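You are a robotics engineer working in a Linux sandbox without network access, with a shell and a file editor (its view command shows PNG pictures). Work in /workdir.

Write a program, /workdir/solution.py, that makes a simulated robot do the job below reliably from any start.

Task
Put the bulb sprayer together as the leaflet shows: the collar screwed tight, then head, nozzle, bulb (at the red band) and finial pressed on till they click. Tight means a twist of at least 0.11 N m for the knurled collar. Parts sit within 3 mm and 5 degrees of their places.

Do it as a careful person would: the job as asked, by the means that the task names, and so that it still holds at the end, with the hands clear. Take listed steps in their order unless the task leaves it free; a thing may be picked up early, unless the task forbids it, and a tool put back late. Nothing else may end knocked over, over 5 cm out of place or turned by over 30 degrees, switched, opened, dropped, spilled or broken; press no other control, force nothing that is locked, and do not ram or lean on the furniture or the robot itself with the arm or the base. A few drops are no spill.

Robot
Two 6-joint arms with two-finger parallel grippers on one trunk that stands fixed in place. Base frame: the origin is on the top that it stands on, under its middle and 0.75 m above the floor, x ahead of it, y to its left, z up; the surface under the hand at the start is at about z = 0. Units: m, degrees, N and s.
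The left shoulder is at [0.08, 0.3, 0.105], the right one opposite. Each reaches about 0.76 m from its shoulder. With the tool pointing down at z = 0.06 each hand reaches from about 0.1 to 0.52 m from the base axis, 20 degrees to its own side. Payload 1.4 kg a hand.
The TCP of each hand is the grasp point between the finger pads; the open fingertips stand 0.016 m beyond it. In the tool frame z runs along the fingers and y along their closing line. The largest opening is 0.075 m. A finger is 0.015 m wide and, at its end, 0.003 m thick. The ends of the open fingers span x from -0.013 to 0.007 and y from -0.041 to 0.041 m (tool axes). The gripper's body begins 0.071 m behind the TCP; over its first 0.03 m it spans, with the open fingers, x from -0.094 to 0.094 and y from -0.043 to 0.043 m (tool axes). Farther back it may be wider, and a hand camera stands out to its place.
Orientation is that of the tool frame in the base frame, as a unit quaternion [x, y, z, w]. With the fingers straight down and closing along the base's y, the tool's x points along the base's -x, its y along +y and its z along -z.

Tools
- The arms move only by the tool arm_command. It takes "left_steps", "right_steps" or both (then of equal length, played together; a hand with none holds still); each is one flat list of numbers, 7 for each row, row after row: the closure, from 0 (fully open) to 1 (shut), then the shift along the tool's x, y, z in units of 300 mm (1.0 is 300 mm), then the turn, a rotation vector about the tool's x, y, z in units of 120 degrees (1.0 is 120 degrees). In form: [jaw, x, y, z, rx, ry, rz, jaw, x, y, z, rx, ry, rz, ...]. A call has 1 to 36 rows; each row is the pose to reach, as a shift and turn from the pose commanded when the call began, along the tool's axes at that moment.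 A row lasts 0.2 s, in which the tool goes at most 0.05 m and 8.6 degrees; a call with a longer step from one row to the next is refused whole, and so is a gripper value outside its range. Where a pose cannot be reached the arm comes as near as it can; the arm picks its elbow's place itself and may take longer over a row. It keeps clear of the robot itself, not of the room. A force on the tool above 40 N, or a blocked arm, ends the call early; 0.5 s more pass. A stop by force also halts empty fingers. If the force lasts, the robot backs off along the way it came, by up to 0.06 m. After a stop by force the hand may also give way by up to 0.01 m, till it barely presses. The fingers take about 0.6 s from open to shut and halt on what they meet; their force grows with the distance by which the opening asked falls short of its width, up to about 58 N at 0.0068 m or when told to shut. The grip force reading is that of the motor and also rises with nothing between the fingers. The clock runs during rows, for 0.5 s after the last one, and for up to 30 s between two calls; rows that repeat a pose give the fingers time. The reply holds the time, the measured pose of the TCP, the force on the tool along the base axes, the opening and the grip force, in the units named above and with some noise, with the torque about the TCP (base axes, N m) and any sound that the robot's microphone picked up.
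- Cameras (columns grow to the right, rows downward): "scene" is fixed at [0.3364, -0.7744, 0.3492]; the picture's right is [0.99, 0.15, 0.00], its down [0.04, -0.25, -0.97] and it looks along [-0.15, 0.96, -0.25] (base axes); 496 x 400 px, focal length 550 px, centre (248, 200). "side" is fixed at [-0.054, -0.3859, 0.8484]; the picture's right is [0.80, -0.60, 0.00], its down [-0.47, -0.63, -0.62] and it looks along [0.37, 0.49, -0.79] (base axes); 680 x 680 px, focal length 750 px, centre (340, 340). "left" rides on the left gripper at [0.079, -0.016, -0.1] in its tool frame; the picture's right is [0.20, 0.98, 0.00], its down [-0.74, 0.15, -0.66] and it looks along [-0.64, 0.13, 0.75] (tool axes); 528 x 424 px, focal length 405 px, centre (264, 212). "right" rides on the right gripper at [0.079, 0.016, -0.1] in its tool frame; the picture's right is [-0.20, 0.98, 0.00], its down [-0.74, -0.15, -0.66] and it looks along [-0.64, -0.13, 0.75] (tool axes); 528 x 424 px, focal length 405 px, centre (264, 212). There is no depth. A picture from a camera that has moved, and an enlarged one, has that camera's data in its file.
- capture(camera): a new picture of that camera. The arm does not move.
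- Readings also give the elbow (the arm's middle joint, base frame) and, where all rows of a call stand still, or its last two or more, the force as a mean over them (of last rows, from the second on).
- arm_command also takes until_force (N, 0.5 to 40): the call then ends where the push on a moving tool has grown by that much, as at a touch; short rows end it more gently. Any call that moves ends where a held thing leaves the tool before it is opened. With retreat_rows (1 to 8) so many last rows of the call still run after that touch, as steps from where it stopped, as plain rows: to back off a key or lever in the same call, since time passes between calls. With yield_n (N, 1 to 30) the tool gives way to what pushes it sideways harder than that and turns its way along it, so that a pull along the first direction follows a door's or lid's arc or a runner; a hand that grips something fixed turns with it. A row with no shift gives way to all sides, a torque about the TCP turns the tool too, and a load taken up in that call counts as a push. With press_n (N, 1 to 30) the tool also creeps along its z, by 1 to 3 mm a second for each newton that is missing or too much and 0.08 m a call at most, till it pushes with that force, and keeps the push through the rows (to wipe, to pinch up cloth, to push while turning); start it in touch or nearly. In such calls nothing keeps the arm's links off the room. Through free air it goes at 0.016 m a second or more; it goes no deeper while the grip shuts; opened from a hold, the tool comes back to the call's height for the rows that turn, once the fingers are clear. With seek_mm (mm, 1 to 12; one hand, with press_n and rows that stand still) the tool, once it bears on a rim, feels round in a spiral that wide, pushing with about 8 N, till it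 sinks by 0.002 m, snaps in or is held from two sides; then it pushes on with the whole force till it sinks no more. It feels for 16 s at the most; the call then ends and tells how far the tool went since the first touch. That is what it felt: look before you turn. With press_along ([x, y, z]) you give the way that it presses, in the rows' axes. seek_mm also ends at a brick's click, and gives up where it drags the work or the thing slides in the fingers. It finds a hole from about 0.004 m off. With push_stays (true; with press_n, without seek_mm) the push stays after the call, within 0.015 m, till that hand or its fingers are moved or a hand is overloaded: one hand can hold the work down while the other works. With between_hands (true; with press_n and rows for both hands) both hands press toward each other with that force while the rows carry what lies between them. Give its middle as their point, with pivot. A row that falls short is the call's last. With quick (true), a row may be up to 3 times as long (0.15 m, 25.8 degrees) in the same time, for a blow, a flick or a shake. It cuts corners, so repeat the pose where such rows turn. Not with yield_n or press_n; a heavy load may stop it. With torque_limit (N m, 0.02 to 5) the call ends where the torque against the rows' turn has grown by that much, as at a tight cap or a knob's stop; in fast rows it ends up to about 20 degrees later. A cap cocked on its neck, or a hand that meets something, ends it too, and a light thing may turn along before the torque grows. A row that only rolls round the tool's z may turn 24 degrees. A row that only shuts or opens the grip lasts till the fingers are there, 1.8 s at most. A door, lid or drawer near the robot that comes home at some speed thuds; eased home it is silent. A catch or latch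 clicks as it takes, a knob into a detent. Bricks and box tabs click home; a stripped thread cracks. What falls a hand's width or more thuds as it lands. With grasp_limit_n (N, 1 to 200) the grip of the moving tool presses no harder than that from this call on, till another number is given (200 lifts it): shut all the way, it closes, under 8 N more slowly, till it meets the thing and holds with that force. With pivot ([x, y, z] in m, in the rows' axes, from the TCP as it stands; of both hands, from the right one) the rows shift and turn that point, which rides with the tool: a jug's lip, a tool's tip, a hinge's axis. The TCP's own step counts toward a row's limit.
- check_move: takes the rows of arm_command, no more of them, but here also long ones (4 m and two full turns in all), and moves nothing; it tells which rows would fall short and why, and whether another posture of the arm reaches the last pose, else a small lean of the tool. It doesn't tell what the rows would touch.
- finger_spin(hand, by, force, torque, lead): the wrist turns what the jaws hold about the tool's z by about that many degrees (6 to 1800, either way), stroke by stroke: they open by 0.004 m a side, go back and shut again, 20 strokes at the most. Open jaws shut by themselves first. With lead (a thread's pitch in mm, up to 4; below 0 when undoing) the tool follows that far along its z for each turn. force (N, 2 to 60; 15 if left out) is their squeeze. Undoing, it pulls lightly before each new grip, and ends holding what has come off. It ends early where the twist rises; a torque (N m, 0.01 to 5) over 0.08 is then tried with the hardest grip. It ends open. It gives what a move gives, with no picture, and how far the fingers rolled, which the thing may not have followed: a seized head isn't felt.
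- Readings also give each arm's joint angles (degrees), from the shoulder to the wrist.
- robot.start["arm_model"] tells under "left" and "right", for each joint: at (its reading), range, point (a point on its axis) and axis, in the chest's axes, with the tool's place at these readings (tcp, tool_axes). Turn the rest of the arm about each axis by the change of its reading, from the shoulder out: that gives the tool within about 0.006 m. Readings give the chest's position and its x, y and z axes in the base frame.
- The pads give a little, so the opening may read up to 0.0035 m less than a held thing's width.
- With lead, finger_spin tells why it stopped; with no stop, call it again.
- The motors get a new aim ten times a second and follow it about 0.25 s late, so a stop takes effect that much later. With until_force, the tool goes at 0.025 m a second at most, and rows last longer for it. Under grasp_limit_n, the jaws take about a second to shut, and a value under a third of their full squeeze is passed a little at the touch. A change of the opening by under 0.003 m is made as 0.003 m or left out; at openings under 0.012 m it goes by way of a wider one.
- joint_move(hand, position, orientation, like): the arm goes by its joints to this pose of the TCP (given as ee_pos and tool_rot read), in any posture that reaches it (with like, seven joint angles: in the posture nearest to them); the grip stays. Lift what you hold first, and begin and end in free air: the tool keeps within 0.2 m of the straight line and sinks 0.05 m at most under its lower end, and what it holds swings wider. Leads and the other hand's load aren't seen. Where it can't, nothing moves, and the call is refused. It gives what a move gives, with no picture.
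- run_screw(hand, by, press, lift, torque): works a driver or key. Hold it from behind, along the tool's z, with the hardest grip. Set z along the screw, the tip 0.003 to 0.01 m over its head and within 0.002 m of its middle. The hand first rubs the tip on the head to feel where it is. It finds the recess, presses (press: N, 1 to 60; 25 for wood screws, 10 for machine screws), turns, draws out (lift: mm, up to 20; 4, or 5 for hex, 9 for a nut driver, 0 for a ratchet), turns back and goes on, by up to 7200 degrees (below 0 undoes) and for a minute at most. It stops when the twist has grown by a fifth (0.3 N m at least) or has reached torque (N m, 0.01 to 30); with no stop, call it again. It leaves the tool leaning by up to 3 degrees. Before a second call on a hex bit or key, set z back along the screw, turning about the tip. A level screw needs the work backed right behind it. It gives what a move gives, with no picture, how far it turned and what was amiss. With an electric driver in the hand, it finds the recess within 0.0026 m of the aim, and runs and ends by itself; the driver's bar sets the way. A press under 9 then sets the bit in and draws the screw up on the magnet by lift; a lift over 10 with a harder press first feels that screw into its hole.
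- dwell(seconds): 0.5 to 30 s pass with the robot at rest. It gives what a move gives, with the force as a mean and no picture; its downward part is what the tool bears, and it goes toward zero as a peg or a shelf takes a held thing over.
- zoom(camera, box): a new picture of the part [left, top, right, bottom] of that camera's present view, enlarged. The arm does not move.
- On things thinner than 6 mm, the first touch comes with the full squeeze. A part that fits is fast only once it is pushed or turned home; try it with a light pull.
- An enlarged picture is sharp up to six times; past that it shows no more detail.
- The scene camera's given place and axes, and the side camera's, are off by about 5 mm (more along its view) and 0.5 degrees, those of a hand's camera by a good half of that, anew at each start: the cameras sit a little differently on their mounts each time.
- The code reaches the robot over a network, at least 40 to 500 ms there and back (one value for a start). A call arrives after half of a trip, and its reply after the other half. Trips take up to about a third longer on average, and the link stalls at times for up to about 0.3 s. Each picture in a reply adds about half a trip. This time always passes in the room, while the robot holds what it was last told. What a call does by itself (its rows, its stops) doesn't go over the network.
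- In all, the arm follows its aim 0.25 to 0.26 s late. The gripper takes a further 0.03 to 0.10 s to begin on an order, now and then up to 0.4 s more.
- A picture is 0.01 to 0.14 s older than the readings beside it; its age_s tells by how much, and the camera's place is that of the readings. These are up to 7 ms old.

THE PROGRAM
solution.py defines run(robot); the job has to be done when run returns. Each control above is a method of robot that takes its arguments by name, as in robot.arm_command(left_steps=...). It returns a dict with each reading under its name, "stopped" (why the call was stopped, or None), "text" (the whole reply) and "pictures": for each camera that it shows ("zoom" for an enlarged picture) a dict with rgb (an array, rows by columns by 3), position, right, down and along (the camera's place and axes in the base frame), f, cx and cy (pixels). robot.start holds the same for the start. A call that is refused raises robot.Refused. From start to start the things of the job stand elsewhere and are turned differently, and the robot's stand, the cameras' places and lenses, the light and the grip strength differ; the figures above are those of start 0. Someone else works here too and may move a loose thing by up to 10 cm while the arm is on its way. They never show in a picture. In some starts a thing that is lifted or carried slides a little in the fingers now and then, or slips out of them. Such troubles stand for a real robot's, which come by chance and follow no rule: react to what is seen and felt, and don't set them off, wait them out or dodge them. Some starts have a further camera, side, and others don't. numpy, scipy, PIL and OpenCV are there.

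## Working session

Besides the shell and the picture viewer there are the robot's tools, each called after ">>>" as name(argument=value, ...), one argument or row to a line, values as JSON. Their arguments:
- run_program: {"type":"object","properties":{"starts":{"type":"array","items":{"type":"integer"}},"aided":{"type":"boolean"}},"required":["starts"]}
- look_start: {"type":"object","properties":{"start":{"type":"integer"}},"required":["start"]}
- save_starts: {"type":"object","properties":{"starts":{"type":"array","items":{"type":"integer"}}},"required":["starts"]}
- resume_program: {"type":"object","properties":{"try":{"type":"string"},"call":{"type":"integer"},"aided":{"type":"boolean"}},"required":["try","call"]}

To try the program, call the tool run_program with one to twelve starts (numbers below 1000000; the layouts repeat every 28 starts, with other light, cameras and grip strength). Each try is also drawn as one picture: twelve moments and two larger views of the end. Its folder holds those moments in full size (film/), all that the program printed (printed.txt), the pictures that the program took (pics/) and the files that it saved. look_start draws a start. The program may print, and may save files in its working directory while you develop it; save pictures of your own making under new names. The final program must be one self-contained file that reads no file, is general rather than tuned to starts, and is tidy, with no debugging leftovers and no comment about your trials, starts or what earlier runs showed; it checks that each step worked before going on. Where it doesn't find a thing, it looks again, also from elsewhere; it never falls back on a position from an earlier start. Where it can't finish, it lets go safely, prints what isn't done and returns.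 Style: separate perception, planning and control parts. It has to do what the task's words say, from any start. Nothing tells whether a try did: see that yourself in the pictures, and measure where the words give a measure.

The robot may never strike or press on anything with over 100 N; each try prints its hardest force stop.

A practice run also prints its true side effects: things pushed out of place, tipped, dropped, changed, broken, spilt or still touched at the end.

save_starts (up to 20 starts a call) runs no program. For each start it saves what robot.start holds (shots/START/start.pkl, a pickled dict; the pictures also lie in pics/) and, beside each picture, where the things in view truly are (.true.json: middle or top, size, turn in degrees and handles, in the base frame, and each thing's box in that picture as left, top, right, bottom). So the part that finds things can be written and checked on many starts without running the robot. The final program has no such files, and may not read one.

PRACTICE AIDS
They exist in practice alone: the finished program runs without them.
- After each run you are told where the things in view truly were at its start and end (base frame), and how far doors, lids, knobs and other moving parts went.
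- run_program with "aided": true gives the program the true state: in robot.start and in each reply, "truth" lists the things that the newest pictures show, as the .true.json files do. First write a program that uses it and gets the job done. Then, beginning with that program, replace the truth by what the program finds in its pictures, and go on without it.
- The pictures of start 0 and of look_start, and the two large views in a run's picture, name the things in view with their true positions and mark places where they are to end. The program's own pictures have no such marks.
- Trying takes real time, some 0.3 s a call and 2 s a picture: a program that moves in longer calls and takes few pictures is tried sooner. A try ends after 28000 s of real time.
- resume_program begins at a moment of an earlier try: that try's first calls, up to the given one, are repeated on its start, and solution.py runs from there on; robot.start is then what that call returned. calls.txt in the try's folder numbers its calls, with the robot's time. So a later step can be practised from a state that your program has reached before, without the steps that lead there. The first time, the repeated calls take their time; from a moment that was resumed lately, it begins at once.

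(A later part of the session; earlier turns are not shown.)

```bash
cd /workdir; L=runs/039_start110/log.txt; grep -n -B8 -A22 "MISHAP" $L | cut -c1-220; ls runs/039_start97 | tr '\n' ' '
```

```text
27-   #49 100s arm_command {'until_force': 8} l F[-3.1  4.  -1.6] T[-0.03, 0.01, -0.04] gap19.4 STOP stopped in row 1 (left hand): the force on the tool changed by as much as was asked; the c
28-   #53 check every row is in reach
29-take ring right lean 0  #53
30-   #55 check every row is in reach
31-  fit014 ring d[-0.1  0.3  0.3] a2.1 s0.78 c0.72; views
32-  steer 1.3/1.9 1.6/0.5 1.3/0.3 1.8/1.0 0.0/-0.7
33-  shut right 32.8 #65
34-  pair070 x4 ring d[ 0.6 -0.8  2. ] a0.3 s0.77 c0.77; flacon d[-0.2 -2.3  1. ] a0.1 s0.07 c0.00; view [-0.8 -0.6 -0.3]
35:MISHAP #70 the flacon is not where it was | measure:1995 < put_on:2146 < fit:2179 < persist:2273
36-== checkpoint mishap70 call 70 real 150s
37-  locate flacon 0.00 None 0
38-    cand flacon 282,72 t0 r0.74 s0.75 c0.91 v4
39-  locate flacon 0.74 [281.4  70.8   9. ] 4
40-   #84 174s arm_command {'until_force': 8} r F[2.  0.6 1.5] T[-0.07, 0.02, 0.02] gap32.8  
41-take flacon left lean -10 LAY #85
42-   #87 check every row is in reach
43-  fit020 flacon d[ 0.  -0.4 -0. ] a0.4 s0.38 c0.79; views
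44-  steer 0.4/2.2 0.6/1.1 0.9/0.0
45-  shut left 18.4 #95
46-   #97 196s arm_command {'until_force': 8} l F[-0.4  1.2  0.1] T[-0.08, 0.01, -0.03] gap18.4 STOP stopped in row 1 (left hand): the force on the tool changed by as much as was asked; the c
47-   #100 check every row is in reach
48-take ring right lean 0  #100
49-   #102 check every row is in reach
50-  fit021 ring d[ 0.4 -0.7  0.2] a0.2 s0.75 c0.97; views
51-  steer 0.4/2.2 0.2/1.3 0.3/1.0 0.5/0.4
52-  shut right 32.8 #111
53-  pair116 x3 ring d[-0.5  1.   1.9] a0.3 s0.81 c0.77; flacon d[-0.6  1.8  0.4] a0.6 s0.65 c0.71; view [-0.1 -0.2  1.1]
54-  steer 0.4/3.9 1.7/2.3 0.6/-0.3 0.5/-1.0
55-  pair122 x3 ring d[-0.   0.1  0.2] a0.1 s0.76 c0.77; flacon d[0.5 0.7 1.1] a0.2 s0.80 c0.71; view [ 1.  -0.9  0.9]
56-  lined  off ring [-0.5 -0.3 22.8] angle 0.8
57-   #123 233s arm_command {'until_force': 8} r F[2.7 4.4 2. ] T[-0.06, 0.03, 0.03] gap32.8  
calls.txt ck_fitbulb.pkl ck_fitcollar.pkl ck_fitfinial.pkl ck_fithead.pkl ck_fitnozzle.pkl ck_fitring.pkl ck_fittube.pkl ck_mishap114.pkl ck_mishap527.pkl ck_survey.pkl ck_tightencollar.pkl film film.png fit016_flacon.jpg fit017_ring.jpg fit067_tube.jpg fit089_collar.jpg fit107_head.jpg fit108_head.jpg fit109_head.jpg fit119_nozzle.jpg fit120_flacon.jpg fit136_bulb.jpg fit137_flacon.jpg fit150_finial.jpg fit151_finial.jpg log.txt pair068.jpg pair068.pkl pair073.jpg pair073.pkl pair076.jpg pair076.pkl pair079.jpg pair079.pkl pair085.jpg pair085.pkl pair091.jpg pair091.pkl pair096.jpg pair096.pkl pair103.jpg pair103.pkl pair106.jpg pair106.pkl pair111.jpg pair111.pkl pair114.jpg pair114.pkl pair121.jpg pair121.pkl pair127.jpg pair127.pkl pair130.jpg pair130.pkl pair150.jpg pair150.pkl pair154.jpg pair154.pkl pair162.jpg pair162.pkl pair165.jpg pair165.pkl pair182.jpg pair182.pkl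 pair188.jpg pair188.pkl pair191.jpg pair191.pkl pair195.jpg pair195.pkl pair198.jpg pair198.pkl pair286.jpg pair286.pkl pair295.jpg pair295.pkl pair298.jpg pair298.pkl pair333.jpg pair333.pkl pair341.jpg pair341.pkl pair344.jpg pair344.pkl pair350.jpg pair350.pkl pair353.jpg pair353.pkl pair391.jpg pair391.pkl pair396.jpg pair396.pkl pair403.jpg pair403.pkl pair406.jpg pair406.pkl pair449.jpg pair449.pkl pair455.jpg pair455.pkl pair460.jpg pair460.pkl pair465.jpg pair465.pkl pair469.jpg pair469.pkl pair472.jpg pair472.pkl pair479.jpg pair479.pkl pair484.jpg pair484.pkl pair488.jpg pair488.pkl pair491.jpg pair491.pkl pair494.jpg pair494.pkl pair501.jpg pair501.pkl pair507.jpg pair507.pkl pair513.jpg pair513.pkl pair516.jpg pair516.pkl pair533.jpg pair533.pkl pair537.jpg pair537.pkl pair542.jpg pair542.pkl pair551.jpg pair551.pkl pair556.jpg pair556.pkl pair559.jpg pair559.pkl pics printed.txt solution.py survey.pkl 
```

```bash
cd /workdir; python3 - <<'E'
import cv2,numpy as np
d='runs/039_start97/'
ims=[cv2.imread(d+'pair%d.jpg'%n) for n in (469,472,494,516,533,559)]
w=max(i.shape[1] for i in ims); ims=[cv2.resize(i,(900,int(900*i.shape[0]/i.shape[1]))) for i in ims]
h=max(i.shape[0] for i in ims); ims=[np.pad(i,((0,h-i.shape[0]),(0,0),(0,0))) for i in ims]
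cv2.imwrite('tmp/v1.png',np.vstack([np.hstack(ims[k:k+2]) for k in (0,2,4)]))
E
grep -h -E "entered  off (finial|head)|heard: snap" runs/039_*/log.txt | cut -c1-110 | head -70
```

```text
  entered  off head [ 0.3 -0.2  1.6] angle 0.3
   #220 366s arm_command {} r F[-3.   0.6 15.4] T[0.39, 0.26, -0.06] gap37.6  heard: snap
   #264 430s arm_command {} l F[-7.3 -7.5  4.3] T[-0.11, 0.1, 0.05] gap13.5 r F[ 5.7  0.6 -1.3] T[0.1, 0.0, -0
   #309 495s arm_command {} l F[14.7 10.1  0.4] T[0.07, -0.01, 0.07] gap11.6 r F[-19.6 -11.   -2. ] T[-0.03, 0
  entered  off finial [ 0.3 -0.5  6.3] angle 1.8
  entered  off head [-0.1  0.4  1.6] angle 0.1
   #264 453s arm_command {} l F[ 1.7 -3.  15.9] T[-0.1, 0.11, -0.02] gap37.5  heard: snap
   #318 549s arm_command {} l F[-15.4   1.6  -1.5] T[-0.26, 0.22, -0.14] gap13.3 r F[15.5  3.1  1. ] T[-0.19, 
   #363 619s arm_command {} l F[ 9.9  2.5 -0.2] T[-0.02, -0.14, 0.24] gap11.5 r F[-10.2  -1.8  -0.2] T[0.07, 0
  entered  off finial [0.4 0.1 1. ] angle 0.8
   #421 722s arm_command {} r F[ 5.   4.2 14.2] T[0.1, -0.17, -0.01] gap14.9  heard: snap
  entered  off head [-0.1  0.1  1.9] angle 0.5
   #278 502s arm_command {} r F[ 0.8 -1.2 15.9] T[0.19, 0.21, 0.06] gap37.9  heard: snap
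   #325 578s arm_command {} l F[ -9.6 -10.7   2.1] T[-0.27, 0.13, 0.01] gap13.4 r F[14.8  8.4  0.5] T[0.06, 0.
   #375 655s arm_command {} l F[12.4 16.9 -0.1] T[0.01, -0.12, 0.06] gap11.5 r F[-20. -16.  -2.] T[-0.08, 0.02
  entered  off finial [0.2 0.8 6.3] angle 1.5
  entered  off head [0.2 0.3 1.4] angle 0.5
   #306 536s arm_command {} r F[ 2.4  2.9 20. ] T[0.14, -0.05, -0.03] gap37.8  heard: snap
   #367 630s arm_command {} l F[-15.3  -3.2  -4. ] T[-0.26, -0.06, 0.01] gap13.3 r F[17.7  5.6 -2.1] T[0.02, -
   #411 698s arm_command {} l F[16.9  0.3 -2.7] T[0.12, 0.02, 0.14] gap11.5 r F[-14.1  -2.   -1.8] T[0.04, 0.2
  entered  off finial [-0.2  0.5  1.2] angle 1.0
   #448 766s arm_command {} l F[ 3.5 -4.5 13.7] T[0.03, -0.28, 0.04] gap15.1  heard: snap
  entered  off head [-0.2  0.4  1.7] angle 0.4
   #239 411s arm_command {} r F[ 4.7  1.7 16.2] T[0.19, -0.11, -0.02] gap37.7  heard: snap
   #291 489s arm_command {} l F[-13.4 -11.3   4.4] T[-0.06, 0.29, 0.01] gap13.4 r F[15.6  5.6  1.6] T[-0.14, -
   #337 564s arm_command {} l F[15.7  8.4 -0.9] T[-0.07, -0.11, 0.15] gap11.6 r F[-20.9  -9.9  -2.4] T[0.17, 0
  entered  off finial [-0.1  0.3  1.3] angle 0.3
   #378 638s arm_command {} l F[ 0.1 -1.1 13.6] T[-0.28, -0.08, 0.0] gap15.0  heard: snap
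  entered  off head [-0.3 -0.2  1.7] angle 0.7
   #208 418s arm_command {} r F[ 0.7  6.7 16.9] T[0.4, -0.02, 0.02] gap37.6  heard: snap
   #250 497s arm_command {} l F[-12.5   2.8   3.3] T[-0.22, 0.11, 0.01] gap13.6 r F[16.9 -2.7 -0.8] T[0.03, 0.
   #301 585s arm_command {} l F[20.5 -1.5 -0.5] T[-0.09, -0.03, -0.04] gap11.6 r F[-23.1  -1.   -2.1] T[0.14, 
  entered  off finial [-0.1 -0.6  1. ] angle 0.4
   #355 695s arm_command {} r F[-3.1 -0.7 17.5] T[0.24, 0.06, 0.01] gap14.8  heard: snap
  entered  off head [ 0.   0.1 13.8] angle 3.6
   #260 438s arm_command {} l F[-11.6  -7.    4. ] T[-0.01, 0.03, -0.03] gap13.3 r F[12.2  5.2  0.8] T[0.05, -
   #306 504s arm_command {} l F[12.4 11.8  0. ] T[-0.07, -0.07, 0.1] gap11.7 r F[-19.6 -11.   -1.2] T[-0.03, 0
  entered  off finial [ 0.3 -0.3  1. ] angle 0.7
   #343 564s arm_command {} r F[ 4.2  0.9 14.2] T[0.43, 0.29, -0.08] gap14.7  heard: snap, snap
  entered  off head [-0.2 -0.6  2. ] angle 0.5
   #304 473s arm_command {} r F[-0.1 -2.8 15.4] T[0.27, 0.25, 0.07] gap37.8  heard: snap
   #358 548s arm_command {} l F[-12.6  -5.2  -0.6] T[-0.11, -0.08, 0.03] gap13.4 r F[16.   7.7  0.2] T[0.01, 0
   #413 621s arm_command {} l F[14.1 11.3 -2.3] T[0.01, -0.08, 0.14] gap11.5 r F[-8.9 -7.9  2.9] T[-0.28, -0.1
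  entered  off finial [-0.4 -0.7  6.3] angle 1.5
  entered  off finial [ 0.5 -0.6  4.6] angle 2.3
  entered  off finial [ 0.4 -1.   4.2] angle 1.7
  entered  off finial [-0.5  0.   1.8] angle 5.6
   #564 830s arm_command {} r F[ 2.2  3.  14.2] T[-0.06, 0.19, 0.05] gap14.7  heard: snap
```

View /workdir/tmp/v1.png

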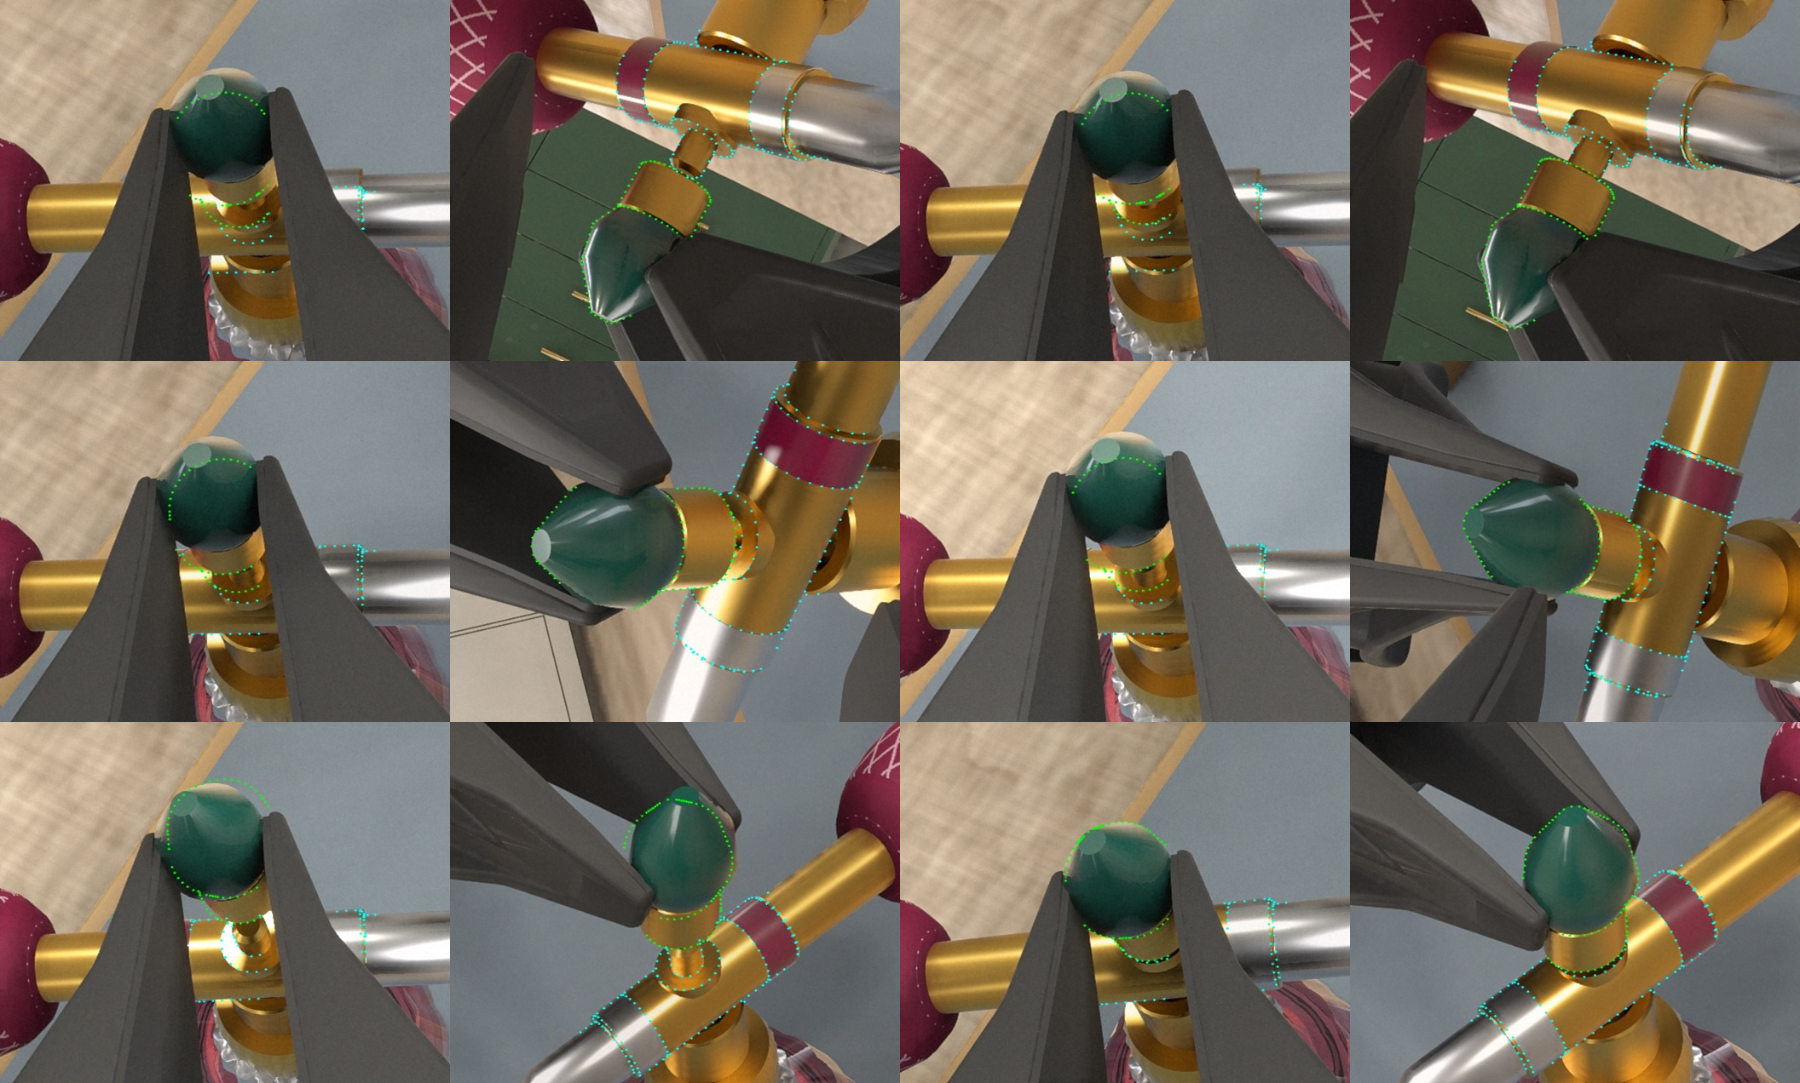

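```bash
cd /workdir; for s in 102 106; do L=runs/039_start$s/log.txt; awk '/checkpoint fitbulb/{f=1} f' $L | grep -v cand | cut -c1-230; echo; done; grep -n -A14 "entered  off head" runs/039_start96/log.txt | cut -c1-200
```

```text
== checkpoint fitbulb call 312 real 831s
   cpu 60
   #315 check every row is in reach
take finial left lean 100 LAY #315
  fit088 finial d[ 0.8 -1.  -0.3] a0.4 s0.79 c0.87; views
  steer 0.9/3.3 0.3/0.7
  shut left 14.8 #322
   #324 532s arm_command {'until_force': 8} l F[ 2.  -2.3  8.3] T[0.06, -0.07, 0.04] gap14.8  
   #328 check every row is in reach
take finial right lean 65  #328
   #330 check every row is in reach
  fit089 finial d[-2.6  0.2 -0.2] a0.6 s0.90 c0.63; views
  steer 0.6/3.2 0.4/0.2
  shut right 14.8 #337
  pair342 x4 finial d[ 0.3 -0.   0.3] a0.8 s0.89 c0.69; flacon d[6.  4.3 1. ] a0.9 s0.82 c0.92; view [-0.9 -0.5  1. ]
  steer 2.5/1.6 0.9/-0.1 0.5/-0.1
  pair347 x3 finial d[0.1 0.  0.2] a0.2 s0.87 c0.72; flacon d[0.6 0.6 0.5] a0.5 s0.82 c0.88; view [-0.3 -0.4  0.1]
  lined  off finial [-0.3 -0.1  8.8] angle 0.4
   #348 579s arm_command {'until_force': 8} r F[-1.1 -0.5  3.9] T[-0.1, 0.01, 0.01] gap14.8  
  pair350 x3 finial d[ 0.2 -0.1  0.5] a0.2 s0.89 c0.72; flacon d[ 0.7  0.7 -0.1] a0.5 s0.81 c0.85; view [ 0.6 -0.4 -0.4]
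  entered  off finial [ 0.3 -0.5  6.3] angle 1.8
    push 2.0 [ 0.1 -0.1 -0.8] [0.  0.2 0.1] F[-1.5 -2.2  4. ]
    push 5.4 [0.3 0.2 0. ] [ 0.4  0.3 -0.1] F[ 4.7 -0.9  7.3]
    push 3.7 [ 0.3 -1.  -6.1] [-1.1 -0.9  0.3] F[-0.1 -0.1  5.7]
    push 9.9 [ 0.7 -0.5 -4.2] [-0.3 -0.3 -0.1] F[ 0.7  1.  11.8]
   #356 588s arm_command {'until_force': 8} r F[ 4.5  0.3 -2.6] T[0.1, 0.06, -0.03] gap14.8  
  pair358 x3 finial d[-0.3  0.2 -0.3] a0.5 s0.89 c0.72; flacon d[0.1 0.9 0.5] a0.5 s0.76 c0.86; view [-0.4 -0.1  0.4]
   #359 590s arm_command {'until_force': 8} r F[1.1 1.1 2.2] T[-0.12, -0.03, -0.01] gap14.8  
== checkpoint fitfinial call 360 real 969s
   cpu 81

== checkpoint fitbulb call 378 real 991s
   cpu 71
   #381 check every row is in reach
take finial left lean -65  #381
   #383 check every row is in reach
  fit126 finial d[ 0.6 -0.1 -0.1] a0.9 s0.87 c0.78; views
  steer 0.5/2.2 0.1/0.8
  shut left 14.9 #390
  pair395 x4 finial d[-0.5  1.5  1.1] a1.7 s0.76 c0.60; flacon d[7.3 1.7 0. ] a0.9 s0.73 c0.96; view [ 1.  -1.8 -0.9]
  steer 1.8/1.3 1.2/1.0 1.0/0.3 0.6/-0.4 1.1/-0.5 0.5/-0.6 0.5/-0.5
  pair404 x3 finial d[-0.1  0.3 -0.1] a0.4 s0.74 c0.61; flacon d[-1.1 -0.1  0.4] a0.6 s0.72 c0.96; view [-1.4 -0.4  0.4]
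  steer 0.5/-0.9
  pair407 x3 finial d[ 0.  0. -0.] a0.1 s0.75 c0.61; flacon d[-0.3 -0.3  0. ] a0.3 s0.70 c0.96; view [ 0.4 -0.  -0.1]
  lined  off finial [0.2 0.2 8.2] angle 0.4
   #408 714s arm_command {'until_force': 8} l F[-2.2 -0.5  4.8] T[0.09, 0.08, 0.03] gap14.9  
  pair410 x3 finial d[-0.1  0.2 -0. ] a0.2 s0.74 c0.61; flacon d[ 2.3 -0.9 -0.1] a0.5 s0.69 c0.97; view [ 1.   1.  -0.4]
  entered  off finial [0.2 0.8 6.3] angle 1.5
    push -0.7 [-2.1  2.7 -5.5] [ 1.1  0.7 -0. ] F[-1.2  0.6  1.7]
    push 4.6 [-0.4  1.1 -4.4] [ 0.1 -0.1 -0.1] F[-0.5 -0.8  7. ]
    push 7.5 [-0.7 -0.6 -2.3] [-0.3 -0.6 -0.1] F[0.9 1.8 9.9]
   #415 723s arm_command {'until_force': 8} l F[-1.2  0.7 -2. ] T[-0.12, -0.01, -0.06] gap14.9  
  pair417 x3 finial d[-0.1  0.1 -0.2] a0.3 s0.81 c0.61; flacon d[-1.5  1.5 -0. ] a0.4 s0.73 c0.96; view [-0.2  0.3 -0.3]
   #418 725s arm_command {'until_force': 8} l F[ 0.4 -2.   3.9] T[0.08, 0.1, 0.09] gap14.9  
== checkpoint fitfinial call 419 real 1100s
   cpu 86

116:  entered  off head [ 0.   0.1 13.8] angle 3.6
117-    push -2.8 [  0.6  -0.7 -12.1] [-2.6 -1.4 -0.3] F[2.8 0.2 0.7]
118-    push 4.0 [  0.8  -0.5 -12.2] [-1.6 -0.5 -0.2] F[-3.2 -0.6  7.5]
119-    push 7.1 [  1.   -0.5 -11.4] [-0.5 -0.1 -0. ] F[-2.   0.1 10.6]
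120-   #217 374s arm_command {'until_force': 8} r F[-4.8  0.6  2.9] T[0.14, 0.04, -0.01] gap37.6  
121-  pair219 x3 head d[-0.2  0.2 -0.3] a0.2 s0.68 c0.93; flacon d[-0.1  0.9 -0. ] a0.2 s0.86 c0.98; view [ 0.1  0.4 -0. ]
122-   #220 376s arm_command {'until_force': 8} r F[-4.5  0.5  4.9] T[-0.04, -0.01, -0.01] gap37.6  
123-== checkpoint fithead call 221 real 565s
124-   cpu 46
125-   #225 check every row is in reach
126-take nozzle right lean -90  #225
127-   #227 check every row is in reach
128-  fit067 nozzle d[-0.4 -1.   0.1] a0.3 s0.82 c0.97; views
129-  steer 0.9/2.6 0.3/0.9 0.3/0.4
130-  shut right 11.4 #235
```

```bash
cd /workdir; cp -r src tmp/src_b039; cat tmp/h2.py tmp/q5.py; grep -h -E "entered  off (nozzle|bulb)" runs/039_*/log.txt | cut -c1-110; grep -c "heard.*snap" runs/037_*/log.txt; grep -h "heard" runs/03[5-9]_*/log.txt | sed 's/.*heard/heard/' | sort | uniq -c
```

```text
exec(open('/workdir/dev/off.py').read())
def loadpair(path):
    d=pickle.load(open(path,'rb')); V=[]
    for e in d['views']:
        v=View(dict(rgb=e['rgb'],f=e['f'],cx=e['middle'][0]+0.5,cy=e['middle'][1]+0.5),e['pose'],ArmState(**e['state'])); v.grippers=e['grippers']; v.balls=e['balls']; V.append(v)
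    V[0].slack=FIRM; un=lambda L:[(SHAPES[n],T) for n,T in L]
    return V,[Body(**dict(b,members=un(b['members']))) for b in d['bodies']],un(d['others']),d['hinge'],d['bodies'][0]['members'][0][0]
if __name__=='__main__':
  for run in sorted(glob.glob('/workdir/runs/031_*')):
    last=None; print(run[-7:],end=' ')
    for f in sorted(glob.glob(run+'/pair*.pkl')):
        V,B,O,H,n=loadpair(f)
        if n!=last: print('\n  ',n,end=' '); c=0
        last=n; c+=1
        if c>4: continue
        S=[s for b in B for s in b.solids()]
        E=[copy.copy(v) for v in V]
        for e in E: e.f=e.f
        print('%d/%d/%d/%d'%tuple(len(Outline(v,b,S,60).points) for v in V for b in B),'%.2f'%(doubt(V,B,B[0].pose[:3,2])*1000),end='  ')
    print()
exec(open('/workdir/tmp/h2.py').read().split("if __name__")[0])
ims=[]
for a in sys.argv[2:]:
    run,ks=a.split(':')
    for k in ks.split(','):
        V,B,O,H,n=loadpair(f'/workdir/runs/{run}/pair{k}.pkl'); p,b=fit_pair(V,B,O,H); S=b.pose@SEATS[n]
        print(run[-2:],k,n,'off',np.round(apply(inverse(S),p.pose[:3,3])*1000,1),'slant %.1f'%angle_between(S[:3,2],p.pose[:3,2]),'s%.2f c%.2f'%(p.support,p.colour),'s%.2f'%b.support,flush=True)
        ims.append(np.hstack([draw(v,[p,b],O) for v in V]))
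ims=[cv2.resize(i,None,fx=0.5,fy=0.5,interpolation=cv2.INTER_AREA) for i in ims]; sheet(ims,3,out=sys.argv[1])
  entered  off nozzle [ 0.1 -0.1  8.3] angle 2.5
  entered  off bulb [-0.4  0.   1.3] angle 0.8
  entered  off nozzle [ 0.1 -0.   8.9] angle 0.8
  entered  off bulb [-0.1  0.3  4.2] angle 1.9
  entered  off nozzle [-0.5  0.4 10.1] angle 0.9
  entered  off bulb [-0.1  0.1  1.2] angle 0.8
  entered  off nozzle [0.2 0.2 8.3] angle 1.4
  entered  off bulb [-0.   0.5  5.4] angle 0.8
  entered  off nozzle [-1.   0.4  9.1] angle 0.1
  entered  off bulb [0.3 0.6 2.4] angle 1.0
  entered  off nozzle [-0.3 -0.5  7.8] angle 1.6
  entered  off bulb [-0.3  0.3  3.4] angle 0.6
  entered  off nozzle [0.1 0.  6.7] angle 2.6
  entered  off bulb [ 0.2 -0.4  1.3] angle 1.2
  entered  off nozzle [-1.7  0.4  8.7] angle 0.7
  entered  off nozzle [0.1 0.  8. ] angle 2.0
  entered  off bulb [-0.4  0.2  5.3] angle 1.2
runs/037_start58/log.txt:4
runs/037_start59/log.txt:3
runs/037_start62/log.txt:4
runs/037_start72/log.txt:4
runs/037_start73/log.txt:4
runs/037_start78/log.txt:3
runs/037_start79/log.txt:4
runs/037_start82/log.txt:3
      1 heard: pop
     54 heard: snap
      3 heard: snap | hardest press of base, trunk or arm so far: 43 N
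      1 heard: snap, snap
```

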